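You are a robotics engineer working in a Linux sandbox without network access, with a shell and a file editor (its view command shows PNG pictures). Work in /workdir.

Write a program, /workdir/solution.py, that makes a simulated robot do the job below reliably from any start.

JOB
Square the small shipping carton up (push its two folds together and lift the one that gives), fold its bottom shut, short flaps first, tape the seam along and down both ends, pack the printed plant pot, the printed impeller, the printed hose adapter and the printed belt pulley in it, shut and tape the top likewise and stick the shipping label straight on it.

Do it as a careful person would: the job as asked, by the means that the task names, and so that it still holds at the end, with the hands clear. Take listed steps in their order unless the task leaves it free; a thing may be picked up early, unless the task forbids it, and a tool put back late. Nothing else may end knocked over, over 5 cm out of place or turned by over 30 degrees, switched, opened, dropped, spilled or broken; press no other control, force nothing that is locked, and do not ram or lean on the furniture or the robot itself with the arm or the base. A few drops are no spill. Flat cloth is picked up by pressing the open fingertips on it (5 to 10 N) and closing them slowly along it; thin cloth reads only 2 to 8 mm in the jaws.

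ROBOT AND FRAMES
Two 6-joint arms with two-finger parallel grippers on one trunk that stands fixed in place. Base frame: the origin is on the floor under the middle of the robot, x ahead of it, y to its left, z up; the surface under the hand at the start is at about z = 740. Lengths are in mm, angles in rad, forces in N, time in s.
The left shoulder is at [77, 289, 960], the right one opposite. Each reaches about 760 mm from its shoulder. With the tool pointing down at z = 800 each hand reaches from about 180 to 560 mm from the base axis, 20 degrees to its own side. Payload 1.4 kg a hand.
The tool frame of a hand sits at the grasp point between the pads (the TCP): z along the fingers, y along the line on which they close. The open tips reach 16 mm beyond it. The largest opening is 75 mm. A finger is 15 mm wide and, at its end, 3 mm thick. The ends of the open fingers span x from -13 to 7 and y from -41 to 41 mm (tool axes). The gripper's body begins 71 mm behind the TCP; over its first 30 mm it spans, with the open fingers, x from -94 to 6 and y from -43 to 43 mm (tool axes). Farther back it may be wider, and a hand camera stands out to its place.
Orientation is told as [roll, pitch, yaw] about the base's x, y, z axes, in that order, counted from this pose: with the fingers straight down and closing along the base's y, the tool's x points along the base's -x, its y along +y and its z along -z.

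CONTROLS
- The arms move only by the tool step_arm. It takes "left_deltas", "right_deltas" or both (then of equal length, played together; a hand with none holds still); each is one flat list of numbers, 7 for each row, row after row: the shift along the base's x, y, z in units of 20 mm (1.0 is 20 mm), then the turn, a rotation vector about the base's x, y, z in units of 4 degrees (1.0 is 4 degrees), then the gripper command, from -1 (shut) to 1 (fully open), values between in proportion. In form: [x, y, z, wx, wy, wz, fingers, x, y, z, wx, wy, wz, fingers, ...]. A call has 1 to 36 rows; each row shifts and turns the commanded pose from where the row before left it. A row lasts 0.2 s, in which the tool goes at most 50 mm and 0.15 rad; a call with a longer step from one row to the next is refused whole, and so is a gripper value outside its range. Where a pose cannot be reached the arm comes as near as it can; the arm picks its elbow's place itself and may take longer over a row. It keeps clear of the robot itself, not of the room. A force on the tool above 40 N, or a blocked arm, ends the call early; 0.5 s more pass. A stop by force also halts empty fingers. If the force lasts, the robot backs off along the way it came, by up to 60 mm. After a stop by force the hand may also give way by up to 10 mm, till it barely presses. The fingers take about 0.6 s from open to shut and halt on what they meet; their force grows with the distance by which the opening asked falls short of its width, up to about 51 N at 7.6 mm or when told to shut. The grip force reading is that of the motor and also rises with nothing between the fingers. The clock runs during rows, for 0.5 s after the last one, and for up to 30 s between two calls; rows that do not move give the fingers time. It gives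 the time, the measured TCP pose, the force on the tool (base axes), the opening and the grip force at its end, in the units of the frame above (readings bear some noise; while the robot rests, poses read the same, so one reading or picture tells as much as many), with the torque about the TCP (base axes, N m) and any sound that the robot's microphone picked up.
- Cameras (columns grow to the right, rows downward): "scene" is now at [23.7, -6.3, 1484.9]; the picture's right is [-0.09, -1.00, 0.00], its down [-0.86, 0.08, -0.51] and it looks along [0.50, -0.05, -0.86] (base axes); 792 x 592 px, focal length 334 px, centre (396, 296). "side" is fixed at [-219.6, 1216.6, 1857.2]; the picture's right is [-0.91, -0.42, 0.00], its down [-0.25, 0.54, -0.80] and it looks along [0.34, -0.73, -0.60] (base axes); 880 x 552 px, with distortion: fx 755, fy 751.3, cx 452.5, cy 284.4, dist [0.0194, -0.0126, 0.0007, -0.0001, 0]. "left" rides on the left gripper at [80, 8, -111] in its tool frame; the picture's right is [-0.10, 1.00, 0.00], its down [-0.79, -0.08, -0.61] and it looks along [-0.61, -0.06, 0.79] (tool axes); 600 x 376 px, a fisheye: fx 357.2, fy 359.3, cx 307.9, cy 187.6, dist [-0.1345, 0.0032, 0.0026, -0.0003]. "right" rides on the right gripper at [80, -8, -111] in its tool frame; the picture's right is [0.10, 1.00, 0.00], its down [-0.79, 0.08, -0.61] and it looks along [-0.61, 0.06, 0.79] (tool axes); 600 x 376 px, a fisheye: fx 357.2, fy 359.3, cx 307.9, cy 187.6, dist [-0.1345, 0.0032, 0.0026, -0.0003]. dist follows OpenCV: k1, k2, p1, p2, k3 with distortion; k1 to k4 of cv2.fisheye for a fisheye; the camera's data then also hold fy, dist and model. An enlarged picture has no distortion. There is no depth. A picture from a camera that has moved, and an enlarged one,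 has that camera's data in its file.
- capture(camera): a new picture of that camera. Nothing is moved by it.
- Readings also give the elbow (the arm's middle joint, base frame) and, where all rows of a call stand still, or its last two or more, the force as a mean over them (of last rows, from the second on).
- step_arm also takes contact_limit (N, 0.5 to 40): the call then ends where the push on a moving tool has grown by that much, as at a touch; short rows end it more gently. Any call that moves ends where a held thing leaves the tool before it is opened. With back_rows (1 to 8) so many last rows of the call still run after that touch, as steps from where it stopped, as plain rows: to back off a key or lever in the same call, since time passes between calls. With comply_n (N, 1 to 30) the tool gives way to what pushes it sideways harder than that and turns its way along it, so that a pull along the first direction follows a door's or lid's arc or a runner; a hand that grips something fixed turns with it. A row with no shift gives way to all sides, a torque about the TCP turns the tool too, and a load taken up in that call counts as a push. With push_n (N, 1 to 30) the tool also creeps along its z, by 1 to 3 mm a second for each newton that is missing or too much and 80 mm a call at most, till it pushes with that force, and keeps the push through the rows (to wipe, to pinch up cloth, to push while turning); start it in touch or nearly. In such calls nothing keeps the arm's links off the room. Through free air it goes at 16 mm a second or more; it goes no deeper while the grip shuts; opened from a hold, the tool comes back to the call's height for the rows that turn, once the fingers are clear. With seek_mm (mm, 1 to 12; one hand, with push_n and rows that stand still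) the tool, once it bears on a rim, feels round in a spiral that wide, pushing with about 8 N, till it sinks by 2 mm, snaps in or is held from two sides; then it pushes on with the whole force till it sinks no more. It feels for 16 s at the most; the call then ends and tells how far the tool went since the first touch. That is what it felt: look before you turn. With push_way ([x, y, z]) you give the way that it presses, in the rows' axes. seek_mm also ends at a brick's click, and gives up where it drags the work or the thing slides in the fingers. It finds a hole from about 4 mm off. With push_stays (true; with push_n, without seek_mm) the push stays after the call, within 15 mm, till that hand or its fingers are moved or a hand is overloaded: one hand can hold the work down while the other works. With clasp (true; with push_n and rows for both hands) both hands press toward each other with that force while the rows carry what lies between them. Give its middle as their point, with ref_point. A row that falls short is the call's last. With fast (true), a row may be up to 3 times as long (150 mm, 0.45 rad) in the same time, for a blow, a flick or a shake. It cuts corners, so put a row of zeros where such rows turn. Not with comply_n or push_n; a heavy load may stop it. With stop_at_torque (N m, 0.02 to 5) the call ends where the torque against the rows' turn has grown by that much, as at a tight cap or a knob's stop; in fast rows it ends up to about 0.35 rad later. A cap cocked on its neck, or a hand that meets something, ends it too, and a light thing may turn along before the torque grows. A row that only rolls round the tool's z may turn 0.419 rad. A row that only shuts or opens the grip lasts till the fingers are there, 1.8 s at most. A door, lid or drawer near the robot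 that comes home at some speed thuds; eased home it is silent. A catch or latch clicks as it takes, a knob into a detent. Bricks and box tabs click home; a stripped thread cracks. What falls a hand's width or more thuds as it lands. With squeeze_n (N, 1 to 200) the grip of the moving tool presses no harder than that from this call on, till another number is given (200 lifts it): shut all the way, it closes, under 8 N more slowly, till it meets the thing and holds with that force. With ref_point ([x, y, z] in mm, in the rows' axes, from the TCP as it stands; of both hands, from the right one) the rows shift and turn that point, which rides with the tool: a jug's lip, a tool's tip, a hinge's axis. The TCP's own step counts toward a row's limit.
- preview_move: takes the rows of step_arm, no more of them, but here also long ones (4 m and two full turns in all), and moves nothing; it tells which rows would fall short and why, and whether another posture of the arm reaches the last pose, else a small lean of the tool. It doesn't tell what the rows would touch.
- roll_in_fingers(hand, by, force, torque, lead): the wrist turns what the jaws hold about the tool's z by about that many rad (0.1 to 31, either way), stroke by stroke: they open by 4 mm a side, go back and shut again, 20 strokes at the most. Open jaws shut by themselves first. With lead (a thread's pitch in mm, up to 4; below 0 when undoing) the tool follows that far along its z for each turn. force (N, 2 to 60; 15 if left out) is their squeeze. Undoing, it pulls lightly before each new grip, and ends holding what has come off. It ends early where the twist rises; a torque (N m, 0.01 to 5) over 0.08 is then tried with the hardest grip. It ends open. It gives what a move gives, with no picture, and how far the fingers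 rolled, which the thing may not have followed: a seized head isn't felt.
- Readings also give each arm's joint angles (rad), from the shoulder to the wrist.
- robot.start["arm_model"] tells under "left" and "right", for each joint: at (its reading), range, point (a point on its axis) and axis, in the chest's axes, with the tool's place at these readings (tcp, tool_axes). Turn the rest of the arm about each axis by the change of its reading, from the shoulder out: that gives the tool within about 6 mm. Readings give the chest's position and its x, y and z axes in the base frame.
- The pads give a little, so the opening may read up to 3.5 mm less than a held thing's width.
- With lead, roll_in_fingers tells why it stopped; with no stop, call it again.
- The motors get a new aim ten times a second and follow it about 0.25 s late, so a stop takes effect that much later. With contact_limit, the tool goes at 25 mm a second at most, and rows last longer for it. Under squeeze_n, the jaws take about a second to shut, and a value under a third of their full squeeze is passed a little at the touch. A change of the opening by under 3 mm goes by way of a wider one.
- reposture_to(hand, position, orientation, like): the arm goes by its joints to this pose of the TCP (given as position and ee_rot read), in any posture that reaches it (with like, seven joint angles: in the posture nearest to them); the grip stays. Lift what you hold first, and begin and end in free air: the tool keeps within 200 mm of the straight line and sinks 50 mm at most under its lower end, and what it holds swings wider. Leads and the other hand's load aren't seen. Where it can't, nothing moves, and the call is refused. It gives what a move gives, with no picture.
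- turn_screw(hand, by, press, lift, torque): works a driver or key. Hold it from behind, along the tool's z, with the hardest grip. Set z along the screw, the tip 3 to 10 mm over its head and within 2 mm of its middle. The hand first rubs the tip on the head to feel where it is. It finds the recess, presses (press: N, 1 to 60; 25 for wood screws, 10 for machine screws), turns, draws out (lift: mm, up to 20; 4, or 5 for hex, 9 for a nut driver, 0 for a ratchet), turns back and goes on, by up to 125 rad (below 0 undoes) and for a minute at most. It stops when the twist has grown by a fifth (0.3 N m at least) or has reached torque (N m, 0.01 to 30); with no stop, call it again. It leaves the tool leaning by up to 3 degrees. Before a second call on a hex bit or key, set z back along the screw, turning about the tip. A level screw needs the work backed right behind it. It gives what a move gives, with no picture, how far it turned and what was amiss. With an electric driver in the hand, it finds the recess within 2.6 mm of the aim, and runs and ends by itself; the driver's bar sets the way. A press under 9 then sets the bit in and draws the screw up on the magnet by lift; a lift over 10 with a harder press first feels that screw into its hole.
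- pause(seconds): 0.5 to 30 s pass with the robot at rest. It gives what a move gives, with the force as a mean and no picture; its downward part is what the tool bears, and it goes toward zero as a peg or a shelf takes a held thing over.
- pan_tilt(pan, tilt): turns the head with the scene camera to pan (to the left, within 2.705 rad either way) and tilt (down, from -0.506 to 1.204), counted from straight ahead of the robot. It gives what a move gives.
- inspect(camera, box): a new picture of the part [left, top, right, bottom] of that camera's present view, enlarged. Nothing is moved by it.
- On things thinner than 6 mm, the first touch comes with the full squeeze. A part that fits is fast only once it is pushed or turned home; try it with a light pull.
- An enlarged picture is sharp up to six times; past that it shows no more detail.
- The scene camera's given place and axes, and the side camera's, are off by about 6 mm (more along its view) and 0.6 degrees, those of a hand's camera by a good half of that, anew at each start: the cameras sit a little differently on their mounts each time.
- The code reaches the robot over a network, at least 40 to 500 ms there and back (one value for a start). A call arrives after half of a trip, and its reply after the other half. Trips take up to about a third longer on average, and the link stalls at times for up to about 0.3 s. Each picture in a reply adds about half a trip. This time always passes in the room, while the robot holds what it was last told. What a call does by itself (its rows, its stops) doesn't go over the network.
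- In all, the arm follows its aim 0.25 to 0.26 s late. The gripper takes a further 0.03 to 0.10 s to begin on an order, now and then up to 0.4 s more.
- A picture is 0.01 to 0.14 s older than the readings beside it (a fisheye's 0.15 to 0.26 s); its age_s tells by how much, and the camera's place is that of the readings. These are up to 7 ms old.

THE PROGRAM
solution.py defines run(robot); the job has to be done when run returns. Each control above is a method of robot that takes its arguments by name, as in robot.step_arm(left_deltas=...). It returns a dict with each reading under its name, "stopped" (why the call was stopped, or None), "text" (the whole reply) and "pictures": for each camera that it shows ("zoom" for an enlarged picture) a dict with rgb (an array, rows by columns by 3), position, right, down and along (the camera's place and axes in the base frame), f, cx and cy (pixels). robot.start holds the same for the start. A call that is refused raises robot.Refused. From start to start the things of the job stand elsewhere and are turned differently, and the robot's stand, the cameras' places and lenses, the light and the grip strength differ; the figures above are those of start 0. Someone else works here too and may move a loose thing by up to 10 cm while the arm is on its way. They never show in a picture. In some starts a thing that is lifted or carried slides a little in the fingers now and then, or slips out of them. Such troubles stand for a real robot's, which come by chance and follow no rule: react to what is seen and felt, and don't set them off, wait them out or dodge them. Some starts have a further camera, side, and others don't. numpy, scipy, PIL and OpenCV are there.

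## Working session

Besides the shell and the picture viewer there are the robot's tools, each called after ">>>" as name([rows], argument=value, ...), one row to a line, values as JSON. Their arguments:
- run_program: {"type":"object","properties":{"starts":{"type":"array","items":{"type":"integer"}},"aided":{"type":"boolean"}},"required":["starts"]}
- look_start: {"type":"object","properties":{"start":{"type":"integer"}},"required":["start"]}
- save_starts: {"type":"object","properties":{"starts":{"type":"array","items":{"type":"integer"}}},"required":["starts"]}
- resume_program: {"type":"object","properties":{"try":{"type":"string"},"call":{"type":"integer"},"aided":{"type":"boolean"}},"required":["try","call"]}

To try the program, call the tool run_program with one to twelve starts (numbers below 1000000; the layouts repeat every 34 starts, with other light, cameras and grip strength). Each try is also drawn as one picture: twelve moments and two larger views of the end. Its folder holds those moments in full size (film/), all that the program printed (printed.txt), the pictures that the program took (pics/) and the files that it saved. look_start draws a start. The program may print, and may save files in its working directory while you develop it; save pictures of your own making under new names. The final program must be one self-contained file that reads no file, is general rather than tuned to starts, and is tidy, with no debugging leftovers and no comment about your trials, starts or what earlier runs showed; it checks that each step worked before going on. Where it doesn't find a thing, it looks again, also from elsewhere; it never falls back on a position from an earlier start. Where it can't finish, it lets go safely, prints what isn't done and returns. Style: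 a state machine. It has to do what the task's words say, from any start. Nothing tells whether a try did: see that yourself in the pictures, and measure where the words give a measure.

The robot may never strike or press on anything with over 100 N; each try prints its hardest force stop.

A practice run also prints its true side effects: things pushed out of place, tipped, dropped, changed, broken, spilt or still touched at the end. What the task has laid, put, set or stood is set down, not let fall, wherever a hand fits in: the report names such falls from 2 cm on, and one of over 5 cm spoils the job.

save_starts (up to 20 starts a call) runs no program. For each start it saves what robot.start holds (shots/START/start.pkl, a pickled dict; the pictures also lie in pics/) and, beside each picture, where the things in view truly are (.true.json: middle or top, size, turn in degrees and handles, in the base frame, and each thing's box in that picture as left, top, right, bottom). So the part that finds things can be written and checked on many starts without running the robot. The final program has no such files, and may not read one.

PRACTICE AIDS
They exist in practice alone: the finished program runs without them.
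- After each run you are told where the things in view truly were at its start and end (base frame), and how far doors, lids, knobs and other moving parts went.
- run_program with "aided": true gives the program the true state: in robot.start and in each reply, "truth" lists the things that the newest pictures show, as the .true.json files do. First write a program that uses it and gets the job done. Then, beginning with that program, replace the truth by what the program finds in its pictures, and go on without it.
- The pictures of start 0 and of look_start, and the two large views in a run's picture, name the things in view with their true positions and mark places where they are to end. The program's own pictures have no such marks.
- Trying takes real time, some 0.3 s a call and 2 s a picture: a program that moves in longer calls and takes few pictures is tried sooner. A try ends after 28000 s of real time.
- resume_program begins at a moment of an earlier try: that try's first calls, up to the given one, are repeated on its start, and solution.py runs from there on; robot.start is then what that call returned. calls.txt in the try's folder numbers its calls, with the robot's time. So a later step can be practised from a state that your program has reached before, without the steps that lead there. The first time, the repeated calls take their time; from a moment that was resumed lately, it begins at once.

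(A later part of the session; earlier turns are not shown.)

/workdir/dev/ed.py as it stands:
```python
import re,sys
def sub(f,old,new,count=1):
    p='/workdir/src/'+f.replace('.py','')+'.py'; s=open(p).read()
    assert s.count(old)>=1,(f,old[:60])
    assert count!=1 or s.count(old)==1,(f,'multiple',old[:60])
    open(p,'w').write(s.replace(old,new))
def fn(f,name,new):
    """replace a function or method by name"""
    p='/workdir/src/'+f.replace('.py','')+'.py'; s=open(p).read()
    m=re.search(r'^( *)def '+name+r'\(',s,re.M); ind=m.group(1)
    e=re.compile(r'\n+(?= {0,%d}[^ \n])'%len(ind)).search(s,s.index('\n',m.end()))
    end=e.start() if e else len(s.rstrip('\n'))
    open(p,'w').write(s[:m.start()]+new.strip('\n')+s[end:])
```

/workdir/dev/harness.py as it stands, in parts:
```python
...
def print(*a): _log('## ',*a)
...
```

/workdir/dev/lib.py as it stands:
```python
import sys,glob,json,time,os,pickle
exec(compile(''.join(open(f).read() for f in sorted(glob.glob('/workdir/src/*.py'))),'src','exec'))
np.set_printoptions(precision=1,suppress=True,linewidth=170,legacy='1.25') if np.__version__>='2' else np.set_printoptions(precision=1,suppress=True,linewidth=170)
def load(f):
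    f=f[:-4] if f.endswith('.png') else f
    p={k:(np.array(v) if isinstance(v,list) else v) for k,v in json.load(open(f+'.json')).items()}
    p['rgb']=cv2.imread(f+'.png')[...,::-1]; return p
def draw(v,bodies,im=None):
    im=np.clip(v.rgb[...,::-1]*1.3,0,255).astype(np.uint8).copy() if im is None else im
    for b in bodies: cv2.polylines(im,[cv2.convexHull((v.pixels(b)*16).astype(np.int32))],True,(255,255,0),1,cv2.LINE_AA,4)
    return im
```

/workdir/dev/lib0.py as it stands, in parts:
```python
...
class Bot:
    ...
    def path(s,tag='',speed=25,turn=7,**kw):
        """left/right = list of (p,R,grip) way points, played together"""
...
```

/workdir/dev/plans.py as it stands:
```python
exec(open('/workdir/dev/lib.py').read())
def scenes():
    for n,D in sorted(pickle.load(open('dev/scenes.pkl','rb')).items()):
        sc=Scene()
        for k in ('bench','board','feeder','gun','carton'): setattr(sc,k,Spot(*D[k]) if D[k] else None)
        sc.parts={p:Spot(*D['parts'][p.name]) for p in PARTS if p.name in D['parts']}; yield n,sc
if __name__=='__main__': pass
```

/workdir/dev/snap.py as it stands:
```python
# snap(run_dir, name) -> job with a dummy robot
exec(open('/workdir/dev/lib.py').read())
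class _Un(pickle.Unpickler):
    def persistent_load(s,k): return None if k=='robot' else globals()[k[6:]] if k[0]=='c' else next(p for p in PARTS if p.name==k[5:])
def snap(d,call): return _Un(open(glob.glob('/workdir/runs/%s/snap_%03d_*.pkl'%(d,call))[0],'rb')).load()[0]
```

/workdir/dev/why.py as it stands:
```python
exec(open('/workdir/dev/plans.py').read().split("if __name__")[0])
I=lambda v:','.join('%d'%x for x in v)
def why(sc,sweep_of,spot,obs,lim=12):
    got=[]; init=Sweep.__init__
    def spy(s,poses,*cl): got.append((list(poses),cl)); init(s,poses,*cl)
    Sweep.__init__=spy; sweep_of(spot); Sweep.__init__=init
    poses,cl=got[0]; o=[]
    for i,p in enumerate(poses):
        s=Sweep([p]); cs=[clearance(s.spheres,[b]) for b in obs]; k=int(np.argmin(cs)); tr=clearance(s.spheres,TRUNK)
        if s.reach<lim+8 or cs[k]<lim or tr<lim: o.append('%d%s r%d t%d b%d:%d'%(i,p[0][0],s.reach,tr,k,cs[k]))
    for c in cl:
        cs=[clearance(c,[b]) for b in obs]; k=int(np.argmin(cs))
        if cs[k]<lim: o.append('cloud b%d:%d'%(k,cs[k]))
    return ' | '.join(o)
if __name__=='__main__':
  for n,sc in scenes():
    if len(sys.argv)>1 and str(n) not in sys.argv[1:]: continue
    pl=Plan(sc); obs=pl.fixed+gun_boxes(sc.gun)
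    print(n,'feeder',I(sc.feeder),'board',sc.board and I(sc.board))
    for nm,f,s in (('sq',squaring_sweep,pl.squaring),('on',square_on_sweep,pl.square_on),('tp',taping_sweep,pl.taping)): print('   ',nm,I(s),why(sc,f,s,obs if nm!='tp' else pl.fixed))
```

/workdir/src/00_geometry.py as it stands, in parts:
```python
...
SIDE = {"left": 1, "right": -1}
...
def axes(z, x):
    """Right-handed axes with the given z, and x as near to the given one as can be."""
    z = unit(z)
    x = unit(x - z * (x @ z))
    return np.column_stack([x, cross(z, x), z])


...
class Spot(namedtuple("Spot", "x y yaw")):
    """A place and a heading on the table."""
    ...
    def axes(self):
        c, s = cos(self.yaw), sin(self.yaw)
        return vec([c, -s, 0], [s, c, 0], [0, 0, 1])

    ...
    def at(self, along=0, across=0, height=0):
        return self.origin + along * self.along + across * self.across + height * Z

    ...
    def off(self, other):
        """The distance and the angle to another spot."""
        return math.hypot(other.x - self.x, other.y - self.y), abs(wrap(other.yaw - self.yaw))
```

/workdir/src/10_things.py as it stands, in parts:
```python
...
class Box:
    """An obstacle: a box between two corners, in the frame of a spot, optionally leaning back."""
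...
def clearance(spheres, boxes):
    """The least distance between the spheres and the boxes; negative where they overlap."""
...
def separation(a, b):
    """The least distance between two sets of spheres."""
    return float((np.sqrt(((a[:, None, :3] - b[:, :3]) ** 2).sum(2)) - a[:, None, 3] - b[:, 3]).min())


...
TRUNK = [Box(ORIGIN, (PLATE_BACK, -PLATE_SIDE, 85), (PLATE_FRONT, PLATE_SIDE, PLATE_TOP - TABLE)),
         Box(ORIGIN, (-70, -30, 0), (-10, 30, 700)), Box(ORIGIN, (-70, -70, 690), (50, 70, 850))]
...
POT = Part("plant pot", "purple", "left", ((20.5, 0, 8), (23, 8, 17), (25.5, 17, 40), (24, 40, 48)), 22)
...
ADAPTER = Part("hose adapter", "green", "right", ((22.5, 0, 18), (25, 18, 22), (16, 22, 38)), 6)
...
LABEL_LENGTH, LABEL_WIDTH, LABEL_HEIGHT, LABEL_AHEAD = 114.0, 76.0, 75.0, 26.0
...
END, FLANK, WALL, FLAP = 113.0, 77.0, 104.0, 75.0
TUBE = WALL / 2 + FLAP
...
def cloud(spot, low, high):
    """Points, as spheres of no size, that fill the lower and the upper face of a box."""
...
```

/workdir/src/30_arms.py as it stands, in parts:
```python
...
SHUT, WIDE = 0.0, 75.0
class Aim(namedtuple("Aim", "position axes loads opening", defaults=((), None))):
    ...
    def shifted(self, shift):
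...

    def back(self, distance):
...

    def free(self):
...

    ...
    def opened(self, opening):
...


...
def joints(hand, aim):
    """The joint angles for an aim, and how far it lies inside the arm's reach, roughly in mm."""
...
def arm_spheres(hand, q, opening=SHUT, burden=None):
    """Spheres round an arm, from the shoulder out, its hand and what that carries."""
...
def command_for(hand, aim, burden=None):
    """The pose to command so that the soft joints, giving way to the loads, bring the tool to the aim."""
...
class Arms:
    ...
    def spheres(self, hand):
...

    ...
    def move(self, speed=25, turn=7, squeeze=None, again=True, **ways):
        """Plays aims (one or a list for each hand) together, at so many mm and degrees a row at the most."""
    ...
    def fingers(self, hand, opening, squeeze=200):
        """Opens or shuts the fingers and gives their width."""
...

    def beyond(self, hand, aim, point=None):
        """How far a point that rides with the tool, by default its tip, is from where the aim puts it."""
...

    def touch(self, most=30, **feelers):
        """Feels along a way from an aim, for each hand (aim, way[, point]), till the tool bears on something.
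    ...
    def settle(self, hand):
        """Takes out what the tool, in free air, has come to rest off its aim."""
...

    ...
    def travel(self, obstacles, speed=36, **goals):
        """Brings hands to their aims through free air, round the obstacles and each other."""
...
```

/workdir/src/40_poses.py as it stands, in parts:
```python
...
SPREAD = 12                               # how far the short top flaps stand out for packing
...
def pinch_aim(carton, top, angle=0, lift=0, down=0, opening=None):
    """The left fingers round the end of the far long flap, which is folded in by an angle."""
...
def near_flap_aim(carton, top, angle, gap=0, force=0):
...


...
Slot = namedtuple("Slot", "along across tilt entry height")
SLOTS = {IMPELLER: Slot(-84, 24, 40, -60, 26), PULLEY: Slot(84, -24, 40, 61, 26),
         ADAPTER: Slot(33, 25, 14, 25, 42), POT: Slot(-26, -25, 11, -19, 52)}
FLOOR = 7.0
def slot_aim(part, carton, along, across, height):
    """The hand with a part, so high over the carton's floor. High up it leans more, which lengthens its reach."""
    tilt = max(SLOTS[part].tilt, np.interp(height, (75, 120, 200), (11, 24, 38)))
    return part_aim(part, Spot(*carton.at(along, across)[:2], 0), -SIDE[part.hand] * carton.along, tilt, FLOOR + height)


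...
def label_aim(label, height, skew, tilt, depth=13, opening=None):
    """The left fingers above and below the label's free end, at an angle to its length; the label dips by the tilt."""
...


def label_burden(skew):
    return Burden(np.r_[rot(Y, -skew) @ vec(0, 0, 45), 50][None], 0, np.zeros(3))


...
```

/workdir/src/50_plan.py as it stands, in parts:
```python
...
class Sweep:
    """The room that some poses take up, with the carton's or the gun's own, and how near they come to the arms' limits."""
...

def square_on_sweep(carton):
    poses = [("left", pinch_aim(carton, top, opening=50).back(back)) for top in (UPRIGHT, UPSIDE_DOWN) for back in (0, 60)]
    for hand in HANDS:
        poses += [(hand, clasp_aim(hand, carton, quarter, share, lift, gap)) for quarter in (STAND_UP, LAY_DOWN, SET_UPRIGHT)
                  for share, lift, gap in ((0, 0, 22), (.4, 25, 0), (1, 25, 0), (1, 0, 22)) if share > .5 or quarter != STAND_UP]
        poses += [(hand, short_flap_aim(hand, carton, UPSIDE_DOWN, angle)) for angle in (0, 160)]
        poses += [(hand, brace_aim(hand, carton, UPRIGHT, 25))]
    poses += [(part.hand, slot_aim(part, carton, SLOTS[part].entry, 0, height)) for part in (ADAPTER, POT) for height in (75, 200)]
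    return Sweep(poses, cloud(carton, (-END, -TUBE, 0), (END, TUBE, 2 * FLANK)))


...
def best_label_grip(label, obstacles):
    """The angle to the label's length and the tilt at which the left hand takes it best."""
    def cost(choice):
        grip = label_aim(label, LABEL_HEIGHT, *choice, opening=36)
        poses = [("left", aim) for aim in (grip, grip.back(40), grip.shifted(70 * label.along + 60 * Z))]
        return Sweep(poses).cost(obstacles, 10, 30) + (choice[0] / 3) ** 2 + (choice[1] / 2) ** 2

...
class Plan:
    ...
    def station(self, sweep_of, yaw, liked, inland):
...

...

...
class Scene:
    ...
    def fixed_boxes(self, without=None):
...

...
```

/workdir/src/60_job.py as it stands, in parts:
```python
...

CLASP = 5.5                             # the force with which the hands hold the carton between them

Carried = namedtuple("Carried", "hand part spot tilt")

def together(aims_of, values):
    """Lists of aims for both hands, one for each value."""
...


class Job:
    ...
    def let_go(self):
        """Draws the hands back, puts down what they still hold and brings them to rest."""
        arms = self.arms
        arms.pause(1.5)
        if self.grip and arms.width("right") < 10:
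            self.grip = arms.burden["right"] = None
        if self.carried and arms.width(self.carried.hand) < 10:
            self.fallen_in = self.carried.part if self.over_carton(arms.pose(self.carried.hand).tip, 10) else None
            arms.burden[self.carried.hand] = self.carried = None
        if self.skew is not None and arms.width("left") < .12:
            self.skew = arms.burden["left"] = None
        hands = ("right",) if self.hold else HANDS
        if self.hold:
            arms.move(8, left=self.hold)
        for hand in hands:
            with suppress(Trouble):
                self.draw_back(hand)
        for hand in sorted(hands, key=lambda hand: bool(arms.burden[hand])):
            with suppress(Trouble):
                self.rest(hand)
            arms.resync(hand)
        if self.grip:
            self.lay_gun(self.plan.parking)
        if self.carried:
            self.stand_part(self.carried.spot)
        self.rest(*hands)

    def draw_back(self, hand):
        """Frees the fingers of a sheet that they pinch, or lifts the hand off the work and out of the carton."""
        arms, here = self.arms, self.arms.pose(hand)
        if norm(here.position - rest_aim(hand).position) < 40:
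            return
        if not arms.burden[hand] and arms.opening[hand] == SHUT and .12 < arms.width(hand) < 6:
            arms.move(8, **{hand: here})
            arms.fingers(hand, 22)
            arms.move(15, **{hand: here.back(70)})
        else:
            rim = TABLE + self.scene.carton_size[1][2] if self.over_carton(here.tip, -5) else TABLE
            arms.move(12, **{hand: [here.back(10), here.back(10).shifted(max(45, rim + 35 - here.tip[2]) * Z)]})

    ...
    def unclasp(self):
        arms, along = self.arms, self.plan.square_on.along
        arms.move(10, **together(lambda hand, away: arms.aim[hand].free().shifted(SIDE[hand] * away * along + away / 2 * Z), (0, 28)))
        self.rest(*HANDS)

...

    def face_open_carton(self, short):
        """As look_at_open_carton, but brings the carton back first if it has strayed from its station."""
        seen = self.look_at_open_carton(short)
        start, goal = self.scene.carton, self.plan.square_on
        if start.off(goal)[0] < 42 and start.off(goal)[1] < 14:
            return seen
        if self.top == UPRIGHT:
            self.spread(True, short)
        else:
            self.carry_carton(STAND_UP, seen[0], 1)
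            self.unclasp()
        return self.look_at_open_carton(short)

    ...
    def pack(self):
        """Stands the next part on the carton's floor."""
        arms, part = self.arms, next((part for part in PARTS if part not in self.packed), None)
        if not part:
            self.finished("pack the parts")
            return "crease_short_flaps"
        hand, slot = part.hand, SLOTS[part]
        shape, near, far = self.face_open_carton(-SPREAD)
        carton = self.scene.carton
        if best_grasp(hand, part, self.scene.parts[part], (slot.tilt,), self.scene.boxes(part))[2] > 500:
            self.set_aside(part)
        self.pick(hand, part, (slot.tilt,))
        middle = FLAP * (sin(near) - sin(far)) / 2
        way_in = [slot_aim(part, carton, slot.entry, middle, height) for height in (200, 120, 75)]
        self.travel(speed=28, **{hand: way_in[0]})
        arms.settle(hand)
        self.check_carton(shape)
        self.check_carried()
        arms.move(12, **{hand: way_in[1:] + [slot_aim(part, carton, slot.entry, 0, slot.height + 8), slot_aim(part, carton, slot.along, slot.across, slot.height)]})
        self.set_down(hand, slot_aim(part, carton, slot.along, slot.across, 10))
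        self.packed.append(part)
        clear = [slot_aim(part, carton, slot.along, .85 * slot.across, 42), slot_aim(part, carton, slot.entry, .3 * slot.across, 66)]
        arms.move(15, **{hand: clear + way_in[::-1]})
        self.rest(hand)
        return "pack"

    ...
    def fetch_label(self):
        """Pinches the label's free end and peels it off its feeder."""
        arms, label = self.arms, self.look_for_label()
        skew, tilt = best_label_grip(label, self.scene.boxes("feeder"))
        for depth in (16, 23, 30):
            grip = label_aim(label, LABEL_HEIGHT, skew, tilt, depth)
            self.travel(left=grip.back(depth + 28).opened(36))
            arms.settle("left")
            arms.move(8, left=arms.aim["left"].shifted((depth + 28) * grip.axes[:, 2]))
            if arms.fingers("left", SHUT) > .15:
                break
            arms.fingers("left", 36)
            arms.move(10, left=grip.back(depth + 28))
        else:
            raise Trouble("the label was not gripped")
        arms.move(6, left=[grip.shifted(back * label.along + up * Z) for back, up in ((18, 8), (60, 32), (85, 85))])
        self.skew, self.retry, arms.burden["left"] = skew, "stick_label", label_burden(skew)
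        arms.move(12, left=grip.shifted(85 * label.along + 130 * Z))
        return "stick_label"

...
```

View /workdir/view/a.png

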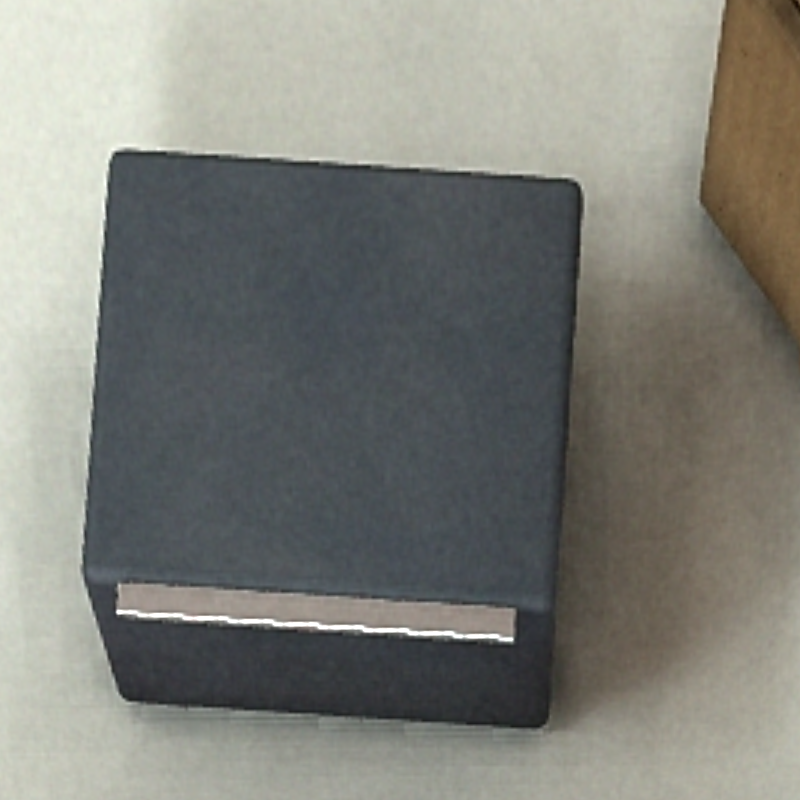

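```bash
cd /workdir && for r in 077_start22 081_start9 087_start5; do grep "can't take" -B1 -A1 runs/$r/log.txt | cut -c1-170 | head -3; done; cat runs/11*/log.txt | grep -o " w0\.[0-9]" | sort | uniq -c; grep -h "stick_labe" runs/118*/log.txt runs/111*/log.txt runs/087*/log.txt | grep -o "|l .* w0\.[0-9]" | grep -o "w0.*" | sort | uniq -c; grep -n "did not give" -B8 -A3 runs/118_start15/log.txt | cut -c1-170; grep -n "not in the hand" -B8 -A24 runs/118_start5/log.txt | cut -c1-170 | grep -v "tou "; python3 - <<'E'
exec(open('/workdir/dev/snap.py').read())
j=snap('118_start17',176); a=j.arms
print(separation(a.spheres('left'),a.spheres('right')))
c=j.scene.carton
r=command_for('right',near_flap_aim(c,181,90,0,10)); R=arm_spheres('right',joints('right',r)[0],0)
for ang in (45,39,33):
  print(ang,[int(separation(arm_spheres('left',joints('left',pinch_aim(c,181,ang))[0],o),R)) for o in (0,10,20)], clearance(arm_spheres('left',joints('left',pinch_aim(c,181,ang))[0],20),TRUNK))
E
```

```text
#169 325s lay_gun:323 lay |r 659,-350,768 e17,-2,17 F-6,0,1 w21.7
   ! right hand out of reach, approached as far as the arm can: row 1 (row 1: the arm can't take that pose from this posture; short by 0.0 mm and 0.087 rad)
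#170 327s lay_gun:324 fin |r 659,-350,769 e0,0,0 F0,0,0 w55.9
#314 651s lay_gun:323 lay |r 434,-389,756 e16,-2,8 F-7,1,4 w21.8
   ! right hand out of reach, approached as far as the arm can: row 1 (row 1: the arm can't take that pose from this posture; short by 0.0 mm and 0.07 rad)
#315 653s lay_gun:324 fin |r 436,-390,757 e0,0,0 F0,0,-2 w55.8
   ! heard: snap
   ! right hand out of reach, approached as far as the arm can: row 20 (row 20: the arm can't take that pose from this posture; short by 11.0 mm and 0.052 rad)
#233 498s lay_gun:325 tra |r 632,-479,999 e0,0,0 F-6,4,-6 w21.8
   1899  w0.0
      1  w0.1
     17  w0.2
      6  w0.3
      8  w0.4
      9 w0.2
      3 w0.3
      9 w0.4
176-   > fit_carton #177 414,-2,89 [] q0.96 | C 338,0,866 y-91.0 t90 in 415,-1,911 bb=0 bw=90 fb=0 lb=0 lt=0 lw=89 rb=0 rt=0 rw=89
177-#178 323s crease_sho:562 cre |l 417,131,962 e0,3,-1 F-3,2,0 w0.0 |r 413,-119,912 e1,-3,3 F6,-1,0 w0.0
178-#179 325s crease_sho:565 cre |l 415,82,959 e-1,6,6 F7,3,6 w0.0
179-#180 328s crease_sho:565 cre |l 415,54,912 e0,-3,6 F-7,3,3 w0.0
180-#181 330s crease_sho:569 cre |l 419,148,963 e2,0,0 F2,0,0 w0.0 |r 413,-142,910 e1,-4,1 F-2,0,0 w0.0
181-#182 332s crease_sho:562 cre |l 416,114,911 e0,1,2 F0,1,1 w0.0 |r 414,-136,962 e2,-5,-1 F1,-1,-3 w0.0
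182-#183 335s crease_sho:565 cre |r 415,-91,958 e2,-12,6 F-10,-8,1 w0.0
183-#184 337s crease_sho:565 cre |r 417,-83,927 e4,-23,21 F1,-3,12 w0.0
184:##  crease_short_flaps: a short flap did not give
185-== recover call 184
186-#186 342s draw_back:120 dra |l 415,124,957 e-2,1,-5 F-1,0,-1 w0.0
187-#187 345s draw_back:120 dra |r 430,-85,1042 e13,2,4 F1,1,-2 w0.0
397-#382 777s reach_roun:258 rea |r 386,-353,782 e1,-2,8 F1,1,1 w74.8
399-#384 779s reach_roun:260 rea |r 381,-352,784 e-4,-1,3 F-2,1,-1 w74.8
400-   > refine_part #386 hose adapter 376,-350,0 from 381,-350,0 | 390,-349,759 y-97.0 t0
401-#387 781s reach_roun:268 rea |r 381,-352,783 e0,-2,4 F2,0,0 w74.8
402-#388 782s reach_roun:269 set |r 380,-351,782 e0,-2,5 F2,0,-1 w74.8
403-#389 787s pick:284 fin |r 380,-351,782 e0,-2,5 F-6,0,-1 w0.0
404-#390 789s pick:285 pic |r 379,-352,852 e-1,-1,3 F1,1,-2 w0.0
405:##  pack: the hose adapter is not in the hand
406-== recover call 390
407-#392 793s draw_back:120 dra |r 377,-353,910 e0,-2,3 F-6,1,-3 w0.0
408-#393 794s let_go:101 tra |l 394,297,1219 e0,-3,-1 F-2,-2,-4 w60.0
409-   > resync left 0,-3,-1 -> 0,-1,-1 time_s: 795.4 left_position: [378.1, 299.4, 1223.0] left_ee_
410-#395 798s let_go:101 tra |r 394,-304,1222 e1,-4,2 F2,1,3 w0.0
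411-   > resync right 1,-4,2 -> 0,0,1 time_s: 799.3 left_position: [378.1, 299.6, 1223.1] left_ee_
412-#397 800s let_go:107 tra |l 394,300,1219 e0,0,-1 F-1,0,-1 w60.0 |r 394,-300,1221 e0,0,1 F1,-2,1 w0.0
413-== pack call 398
414-   > fit_carton #399 440,1,89 [ 16.3 -10.9] q0.93 | C 517,1,792 y-91.0 t90 in 440,1,748 lt=-8 rt=-10
415-#400 805s reach_roun:245 tra |r 395,-348,815 e2,1,3 F0,2,3 w75.0
416-   > refine_part #402 hose adapter 388,-350,0 from 389,-349,0 | 390,-349,759 y-97.0 t0
417-#403 808s reach_roun:258 rea |r 393,-351,769 e2,0,3 F0,0,2 w75.0
422-#408 814s reach_roun:260 rea |r 387,-351,749 e-4,0,-3 F5,0,-4 w75.0
423-   > refine_part #410 hose adapter 387,-351,0 from 388,-350,0 | 390,-349,759 y-97.0 t0
424-#411 816s reach_roun:268 rea |r 388,-352,749 e-2,0,-1 F5,1,-1 w75.0
425-#412 817s reach_roun:269 set |r 390,-351,749 e-3,1,-1 F-1,0,0 w75.0
426-#413 820s pick:284 fin |r 392,-352,750 e-1,0,0 F4,-1,-1 w49.2
427-#414 821s pick:285 pic |r 388,-352,815 e-2,0,-4 F0,0,-2 w49.2
428-#415 827s pack:837 tra |r 460,35,954 e3,-1,1 F4,1,2 w49.2
429-#416 828s pack:838 set |r 457,35,950 e2,-1,-2 F2,1,0 w49.2
101.72920739637829
45 [98, 97, 97] 82.21319623186605
39 [100, 100, 99] 82.69322849675063
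33 [102, 102, 101] 83.03368655425231
```

```bash
cd /workdir && cat > /tmp/e.py <<'E'
import sys; sys.path.insert(0,'/workdir/dev')
from ed import *
sub('40_poses','ADAPTER: Slot(33, 25, 14, 25, 42), POT: Slot(-26, -25, 11, -19, 52)}','ADAPTER: Slot(33, 25, 16, 25, 42), POT: Slot(-26, -25, 15, -19, 52)}')
sub('40_poses','(75, 120, 200), (11, 24, 38)','(75, 120, 200), (15, 26, 38)')
sub('50_plan','''    poses += [(part.hand, slot_aim(part, carton, SLOTS[part].entry, 0, height)) for part in (ADAPTER, POT) for height in (75, 200)]
    return Sweep(poses, cloud(carton, (-END, -TUBE, 0), (END, TUBE, 2 * FLANK)))
''','''    return Sweep(poses + packing_poses(carton, ADAPTER) + packing_poses(carton, POT), cloud(carton, (-END, -TUBE, 0), (END, TUBE, 2 * FLANK)))
''')
sub('50_plan','''def square_on_sweep(carton):
''','''def packing_poses(carton, part):
    slot = SLOTS[part]
    return [(part.hand, slot_aim(part, carton, *stage)) for stage in ((slot.entry, 0, 200), (slot.entry, 0, 75), (slot.along, slot.across, slot.height))]


def square_on_sweep(carton):
''')
sub('60_job','''    def face_open_carton(self, short):
        """As look_at_open_carton, but brings the carton back first if it has strayed from its station."""''','''    def face_open_carton(self, short, part=None):
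        """As look_at_open_carton, but brings the carton back first if it has strayed from its station, or out of a part's reach."""''')
sub('60_job','''        if start.off(goal)[0] < 42 and start.off(goal)[1] < 14:
''','''        if start.off(goal)[0] < 42 and start.off(goal)[1] < 14 and (not part or Sweep(packing_poses(start, part)).reach > 3):
''')
sub('60_job','self.face_open_carton(-SPREAD)','self.face_open_carton(-SPREAD, part)')
sub('60_job','''        arms.move(10, **together(lambda hand, away: arms.aim[hand].free().shifted(SIDE[hand] * away * along + away / 2 * Z), (0, 28)))
''','''        aims = {hand: aim.free().shifted(max(0, arms.beyond(hand, aim)[2] - 4) * Z) for hand, aim in arms.aim.items()}
        arms.move(10, **together(lambda hand, away: aims[hand].shifted(SIDE[hand] * away * along + away / 2 * Z), (0, 28)))
''')
sub('60_job','''        """Pinches the label's free end and peels it off its feeder."""''','''        """Feels for the feeder's top, pinches the label's free end, but not the plate under it, and peels it off."""''')
sub('60_job','''        for depth in (16, 23, 30):
            grip = label_aim(label, LABEL_HEIGHT, skew, tilt, depth)
            self.travel(left=grip.back(depth + 28).opened(36))
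            arms.settle("left")
            arms.move(8, left=arms.aim["left"].shifted((depth + 28) * grip.axes[:, 2]))
            if arms.fingers("left", SHUT) > .15:
                break
            arms.fingers("left", 36)
            arms.move(10, left=grip.back(depth + 28))
        else:
''','''        over = feeder_aim(label, skew, tilt)
        self.travel(left=over.shifted(20 * Z))
        height, depth = LABEL_HEIGHT + 14 - arms.touch(50, left=(over, -Z))["left"], 11
        arms.move(12, left=[over, over.shifted(55 * label.along)])
        for _ in range(4):
            grip = label_aim(label, height, skew, tilt, depth)
            arms.move(10, left=grip.back(depth + 24).opened(36))
            arms.settle("left")
            arms.move(8, left=arms.aim["left"].shifted((depth + 24) * grip.axes[:, 2]))
            width = arms.fingers("left", SHUT)
            if LEAST_LABEL < width < 1.2:
                break
            arms.fingers("left", 36)
            arms.move(10, left=grip.back(depth + 24))
            depth += 7 if width < 1.2 else -8
        else:
''')
sub('60_job','arms.width("left") < .12:','arms.width("left") < LEAST_LABEL:')
sub('60_job','and .12 < arms.width(hand) < 6:','and LEAST_LABEL < arms.width(hand) < 6:')
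sub('60_job','''CLASP = 5.5                             # the force with which the hands hold the carton between them
''','''CLASP = 5.5                             # the force with which the hands hold the carton between them
LEAST_LABEL = .05                       # fingers that read wider than this hold something
''')
sub('40_poses','''def label_burden(skew):
''','''def feeder_aim(label, skew, tilt):
    """The shut fingertips 18 mm over the feeder's top, turned as for taking the label."""
    return label_aim(label, LABEL_HEIGHT + 18, skew, tilt, 0, SHUT).shifted(-38 * label.along)


def label_burden(skew):
''')
sub('50_plan','''for aim in (grip, grip.back(40), grip.shifted(70 * label.along + 60 * Z))]''','''for aim in (feeder_aim(label, *choice), grip, grip.back(40), grip.shifted(70 * label.along + 60 * Z))]''')
E
python3 /tmp/e.py; python3 - <<'E'
exec(open('/workdir/dev/plans.py').read().split("if __name__")[0])
for n,sc in scenes():
    label=Spot(*sc.feeder.at(LABEL_AHEAD)[:2],sc.feeder.yaw); obs=sc.fixed_boxes('feeder')
    sk,ti=best_label_grip(label,obs); o=feeder_aim(label,sk,ti); g=label_aim(label,75,sk,ti,11,36)
    fb=[Box(sc.feeder,(-59,-60,0),(59,60,75))]
    sp=arm_spheres('left',joints('left',o.shifted(-14*Z))[0],0)
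    print(n,np.array(label).astype(int),sk,ti,'reach',int(joints('left',o.shifted(20*Z))[1]),int(joints('left',o.shifted(-30*Z))[1]),int(joints('left',g)[1]),'cl',int(clearance(sp,fb)),int(clearance(sp,obs)),end=' | ' if n%2==0 else '\n')
E
python3 dev/why2.py on | grep " on "
```

```text
0 [ 522  277 -147] 0 10 reach 82 54 63 cl -2 129 | 1 [ 363  293 -160] 30 40 reach 111 111 113 cl 0 197
2 [ 500  312 -149] 5 10 reach 63 33 38 cl -2 160 | 3 [ 637  269 -144] 0 10 reach 110 110 101 cl -2 100
5 [ 618  170 -137] -5 10 reach 66 66 57 cl -2 183
6 [ 550  303 -135] 0 10 reach 77 77 66 cl -2 79 | 7 [ 765 -141 -156] -50 20 reach -46 -51 -44 cl 12 126
8 [ 567  278 -133] -5 10 reach 77 77 66 cl -2 148 | 9 [ 491  257 -135] -10 10 reach 77 72 63 cl -2 175
10 [ 613  323 -100] -25 10 reach 57 57 48 cl -2 130 | 11 [ 542  257 -135] -5 10 reach 71 71 60 cl -2 184
12 [ 600  331 -136] 0 10 reach 96 96 86 cl -2 133 | 13 [ 580  214 -112] -25 10 reach 56 56 47 cl -2 160
14 [ 545  310 -164] 20 10 reach 76 50 44 cl -2 132 | 15 [ 592  307 -135] 0 10 reach 82 82 72 cl -2 155
16 [ 573  331 -126] -5 10 reach 75 75 64 cl -2 145 | 17 [ 598  307 -162] 10 10 reach 81 58 49 cl -2 160
18 [ 592  307 -135] 0 10 reach 82 82 72 cl -2 141 | 19 [ 575  345 -163] 20 10 reach 80 57 47 cl -2 145
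20 [ 601  238 -127] -10 10 reach 66 66 57 cl -2 112 | 21 [ 542  257 -135] -5 10 reach 72 72 60 cl -2 155
22 [713 261 -99] -50 10 reach 56 46 35 cl -2 99 | 23 [ 642  357 -135] 0 10 reach 107 107 98 cl -2 148
24 [ 666  308 -105] -30 10 reach 72 63 57 cl -2 112 | 25 [ 535  197 -167] 5 10 reach 66 40 38 cl -2 115
26 [ 664  250 -130] -5 10 reach 57 50 56 cl -2 109 | 27 [ 712  318 -156] 0 10 reach 104 94 111 cl -2 133
28 [543 268 -99] -30 20 reach 68 68 62 cl -1 87 | 29 [ 600  269 -118] -15 10 reach 63 63 54 cl -2 20
30 [ 592  307 -135] 0 10 reach 82 82 72 cl -2 174 | 31 [ 714  372 -173] 0 10 reach 101 86 71 cl -2 85
32 [ 642  307 -135] 0 10 reach 89 89 80 cl -2 179 | 33 [ 581  305 -118] -15 10 reach 73 73 62 cl -2 113
0 on 416,-20,90: 13l r91 t60 b7:-4;
1 on 416,-40,90: 9l r71 t65 b7:-1 | 10l r21 t65 b7:-3 | 13l r73 t61 b7:-1;
2 on 416,-40,90: 13l r73 t61 b7:0;
6 on 416,-40,90: 13l r73 t61 b8:-2 | cloud b6:0;
7 on 476,-100,90: 3l r10 t62 b3:235 | 4l r6 t61 b3:191 | 8l r2 t61 b3:182 | 12l r6 t56 b3:157 | 15l r-12 t47 b8:244 | 17r r-49 t50 b6:99 | 18r r-54 t46 b6:74 | 21r r-12 t52 b6:96 | 22r r-17 t47 b6:71 | 25r r-23 t46 b6:76 | 26r r-33 t40 b6:52 | 33l r-33 t54 b8:275 | 34l r-58 t44 b8:243 | 35l r-40 t42 b8:246;
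9 on 408,-60,90: 10l r8 t65 b8:26 | 13l r52 t62 b8:-2;
11 on 400,0,90: 13l r103 t61 b7:0;
12 on 438,-20,90: 13l r89 t57 b8:3;
14 on 416,-40,90: 13l r73 t61 b8:-2;
21 on 400,0,90: 13l r103 t61 b7:0;
28 on 416,-40,90: 13l r73 t61 b7:0;
```

```bash
cd /workdir && sed -i 's/^_MOST=3/_MOST=4/' dev/harness.py && ./mk none && python3 -m pyflakes solution.py 2>/dev/null | head; cat > rs <<'E'
#!/bin/bash
# rs run : troubles per start
for d in $(ls -d /workdir/runs/$1_start* | sort -t t -k4 -n); do echo "=== $(basename $d): $(grep -h "^##\|^== EXC\|^== stopped" $d/log.txt 2>/dev/null | cut -c1-${W:-130} | sed 's/^##  //' | uniq -c | sed 's/^ *1 //; s/^ *//' | paste -sd'|')"; done
E
chmod +x rs
```

```text
12:31:58
```

>>> run_program(starts=[3,11,14,9,12,18,19,20,21,23,24,25], aided=true)

```text
start 3: the program ran to its end; ended at 1195 s after 628 calls; force stops 0; side effects: none; picture: runs/119_start3/film.png
truly, at the start (base frame, mm): small shipping carton middle [519.0, 15.0, 742.0], turned -102.0 degrees; printed plant pot middle [420.0, 312.0, 764.0], turned 91.0 degrees; small shipping carton inside top [476.0, 24.0, 818.0], turned -102.0 degrees; printed impeller middle [529.0, 199.0, 753.0], turned 3.0 degrees; printed hose adapter middle [406.0, -279.0, 759.0], turned 134.0 degrees; printed belt pulley middle [431.0, -377.0, 751.0], turned -23.0 degrees; shipping label middle [636.0, 269.0, 815.0], turned -54.0 degrees; steel thumb nut middle [450.0, 600.0, 749.0], turned -90.0 degrees; small shipping carton back bottom flap middle [402.0, -114.0, 751.0], turned to 0.0 degrees (shut 90.0, open 0.0); cooling duct middle [455.0, 482.0, 750.0], turned -90.0 degrees; small shipping carton right bottom flap middle [399.0, -149.0, 744.0],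 turned to -0.0 degrees (shut 90.0, open 0.0); small shipping carton back wall middle [489.0, -132.0, 751.0], turned to 178.0 degrees (shut 90.0, open 0.0); small shipping carton front bottom flap middle [432.0, 33.0, 742.0], turned to 0.0 degrees (shut 90.0, open 0.0); silicone heater cover middle [540.0, 470.0, 751.0], turned -90.0 degrees; small shipping carton left bottom flap middle [443.0, 67.0, 748.0], turned to 0.0 degrees (shut 90.0, open 0.0); small shipping carton back top flap middle [576.0, -150.0, 751.0], turned to 0.0 degrees (shut 90.0, open 0.0)
truly, at the end (base frame, mm): small shipping carton middle [532.0, -28.0, 792.0], turned -93.0 degrees; printed plant pot middle [418.0, 315.0, 764.0], turned 91.0 degrees; small shipping carton inside top [455.0, -24.0, 748.0], turned -93.0 degrees; printed impeller middle [469.0, -104.0, 765.0], turned -97.0 degrees; printed hose adapter middle [476.0, -2.0, 767.0], turned 157.0 degrees; printed belt pulley middle [443.0, 49.0, 760.0], turned 165.0 degrees; shipping label middle [636.0, 269.0, 815.0], turned -54.0 degrees; small shipping carton right top flap middle [449.0, -139.0, 877.0], turned to -6.8 degrees (shut 90.0, open 0.0); small shipping carton left top flap middle [462.0, 95.0, 877.0], turned to -9.7 degrees (shut 90.0, open 0.0); small shipping carton back top flap middle [371.0, -18.0, 881.0], turned to -11.1 degrees (shut 90.0, open 0.0)
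truly, parts that move: small shipping carton back bottom flap turns from 90 (shut) to 0 (open) degrees: 0 at the start, 0 to 91 on the way, 90.5 at the end; small shipping carton right bottom flap turns from 90 (shut) to 0 (open) degrees: -0 at the start, -0 to 172 on the way, 97 at the end; small shipping carton back wall turns from 90 (shut) to 0 (open) degrees: 178 at the start, 45 to 178 on the way, 89.7 at the end; small shipping carton front bottom flap turns from 90 (shut) to 0 (open) degrees: 0 at the start, -0.1 to 91.2 on the way, 90.5 at the end; small shipping carton left bottom flap turns from 90 (shut) to 0 (open) degrees: 0 at the start, 0 to 155.2 on the way, 92.6 at the end; small shipping carton back top flap turns from 90 (shut) to 0 (open) degrees: 0 at the start, -24.8 to 2.7 on the way, -11.1 at the end; small shipping carton left wall turns from 90 (shut) to 0 (open) degrees: 2 at the start, 2 to 135 on the way, 90.3 at the end; small shipping carton left top flap turns from 90 (shut) to 0 (open) degrees: 0 at the start, -22.7 to 0.4 on the way, -9.7 at the end

start 11: the program ran to its end; ended at 1278 s after 530 calls; force stops 0; side effects: none; picture: runs/119_start11/film.png
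truly, at the start (base frame, mm): small shipping carton middle [430.0, 35.0, 742.0], turned -90.0 degrees; printed plant pot middle [314.0, 305.0, 764.0], turned 136.0 degrees; small shipping carton inside top [385.0, 35.0, 818.0], turned -90.0 degrees; printed impeller middle [428.0, 319.0, 753.0], turned -107.0 degrees; printed hose adapter middle [330.0, -281.0, 759.0], turned -151.0 degrees; printed belt pulley middle [325.0, -386.0, 751.0], turned 62.0 degrees; shipping label middle [542.0, 257.0, 815.0], turned -45.0 degrees; small shipping carton back bottom flap middle [341.0, -115.0, 751.0], turned to 0.0 degrees (shut 90.0, open 0.0); steel thumb nut middle [350.0, 600.0, 749.0], turned -90.0 degrees; cooling duct middle [355.0, 482.0, 750.0], turned -90.0 degrees; small shipping carton back wall middle [430.0, -115.0, 751.0], turned to 178.0 degrees (shut 90.0, open 0.0); small shipping carton front bottom flap middle [341.0, 35.0, 742.0], turned to 0.0 degrees (shut 90.0, open 0.0); silicone heater cover middle [440.0, 470.0, 751.0], turned -90.0 degrees; small shipping carton left bottom flap middle [345.0, 70.0, 748.0], turned to 0.0 degrees (shut 90.0, open 0.0); small shipping carton back top flap middle [519.0, -115.0, 751.0], turned to 0.0 degrees (shut 90.0, open 0.0); small shipping carton left wall middle [430.0, 70.0, 748.0], turned to 2.0 degrees (shut 90.0, open 0.0)
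truly, at the end (base frame, mm): small shipping carton middle [507.0, -36.0, 792.0], turned -49.0 degrees; printed plant pot middle [448.0, -116.0, 769.0], turned 87.0 degrees; small shipping carton inside top [450.0, -87.0, 748.0], turned -49.0 degrees; printed impeller middle [514.0, -137.0, 760.0], turned -130.0 degrees; printed hose adapter middle [447.0, -55.0, 765.0], turned 24.0 degrees; printed belt pulley middle [387.0, -54.0, 758.0], turned -124.0 degrees; shipping label middle [436.0, -97.0, 845.0], turned -138.0 degrees; small shipping carton back top flap middle [425.0, -117.0, 843.0], turned to 90.2 degrees (shut 90.0, open 0.0); small shipping carton right top flap middle [499.0, -146.0, 839.0], turned to 90.5 degrees (shut 90.0, open 0.0)
truly, parts that move: small shipping carton back bottom flap turns from 90 (shut) to 0 (open) degrees: 0 at the start, -1.6 to 90.7 on the way, 90 at the end; small shipping carton back wall turns from 90 (shut) to 0 (open) degrees: 178 at the start, 45 to 178 on the way, 92.5 at the end; small shipping carton front bottom flap turns from 90 (shut) to 0 (open) degrees: 0 at the start, -0.1 to 90.6 on the way, 90 at the end; small shipping carton left bottom flap turns from 90 (shut) to 0 (open) degrees: 0 at the start, 0 to 167 on the way, 89.7 at the end; small shipping carton back top flap turns from 90 (shut) to 0 (open) degrees: 0 at the start, -28 to 90.4 on the way, 90.2 at the end; small shipping carton left wall turns from 90 (shut) to 0 (open) degrees: 2 at the start, 2 to 135 on the way, 87.5 at the end; small shipping carton front top flap turns from 90 (shut) to 0 (open) degrees: 0 at the start, -18.8 to 90.4 on the way, 90.3 at the end; small shipping carton left top flap turns from 90 (shut) to 0 (open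) degrees: 0 at the start, -23.4 to 156.1 on the way, 94.8 at the end

start 14: the program ran to its end; ended at 1303 s after 637 calls; force stops 0; side effects: none; picture: runs/119_start14/film.png
truly, at the start (base frame, mm): small shipping carton middle [505.0, 58.0, 742.0], turned -78.0 degrees; printed plant pot middle [425.0, 374.0, 764.0], turned 14.0 degrees; small shipping carton inside top [462.0, 49.0, 818.0], turned -78.0 degrees; printed impeller middle [378.0, 241.0, 753.0], turned -127.0 degrees; printed hose adapter middle [444.0, -263.0, 759.0], turned 175.0 degrees; printed belt pulley middle [408.0, -430.0, 751.0], turned 77.0 degrees; shipping label middle [545.0, 311.0, 815.0], turned -74.0 degrees; small shipping carton back bottom flap middle [449.0, -106.0, 751.0], turned to 0.0 degrees (shut 90.0, open 0.0); small shipping carton front bottom flap middle [418.0, 41.0, 742.0], turned to 0.0 degrees (shut 90.0, open 0.0); small shipping carton left bottom flap middle [415.0, 76.0, 748.0], turned to 0.0 degrees (shut 90.0, open 0.0); small shipping carton back wall middle [536.0, -88.0, 751.0], turned to 178.0 degrees (shut 90.0, open 0.0); small shipping carton left wall middle [498.0, 93.0, 748.0], turned to 2.0 degrees (shut 90.0, open 0.0); small shipping carton back top flap middle [623.0, -70.0, 751.0], turned to 0.0 degrees (shut 90.0, open 0.0); small shipping carton left top flap middle [581.0, 110.0, 748.0], turned to 0.0 degrees (shut 90.0, open 0.0); small shipping carton front top flap middle [592.0, 76.0, 742.0], turned to 0.0 degrees (shut 90.0, open 0.0); label feeder middle [570.0, 318.0, 777.0], turned -74.0 degrees
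truly, at the end (base frame, mm): small shipping carton middle [535.0, 4.0, 792.0], turned -37.0 degrees; printed plant pot middle [482.0, -89.0, 767.0], turned -4.0 degrees; small shipping carton inside top [489.0, -58.0, 748.0], turned -37.0 degrees; printed impeller middle [559.0, -88.0, 760.0], turned 134.0 degrees; printed hose adapter middle [486.0, -34.0, 764.0], turned -145.0 degrees; printed belt pulley middle [419.0, -29.0, 758.0], turned -47.0 degrees; shipping label middle [468.0, -78.0, 845.0], turned -130.0 degrees; small shipping carton back top flap middle [465.0, -88.0, 843.0], turned to 90.2 degrees (shut 90.0, open 0.0); small shipping carton right top flap middle [547.0, -101.0, 839.0], turned to 90.6 degrees (shut 90.0, open 0.0); small shipping carton back wall middle [442.0, -119.0, 792.0], turned to 89.7 degrees (shut 90.0, open 0.0)
truly, parts that move: small shipping carton back bottom flap turns from 90 (shut) to 0 (open) degrees: 0 at the start, -0.9 to 90.9 on the way, 90 at the end; small shipping carton front bottom flap turns from 90 (shut) to 0 (open) degrees: 0 at the start, -0.1 to 91.1 on the way, 90 at the end; small shipping carton left bottom flap turns from 90 (shut) to 0 (open) degrees: 0 at the start, 0 to 161 on the way, 89.7 at the end; small shipping carton back wall turns from 90 (shut) to 0 (open) degrees: 178 at the start, 45 to 178 on the way, 89.7 at the end; small shipping carton left wall turns from 90 (shut) to 0 (open) degrees: 2 at the start, 2 to 135 on the way, 90.3 at the end; small shipping carton back top flap turns from 90 (shut) to 0 (open) degrees: 0 at the start, -26 to 90.5 on the way, 90.2 at the end; small shipping carton left top flap turns from 90 (shut) to 0 (open) degrees: 0 at the start, -28.9 to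 156.1 on the way, 94.6 at the end; small shipping carton front top flap turns from 90 (shut) to 0 (open) degrees: 0 at the start, -23.4 to 90.5 on the way, 90.3 at the end

start 9: the program ran to its end; ended at 1197 s after 601 calls; force stops 0; side effects: none; picture: runs/119_start9/film.png
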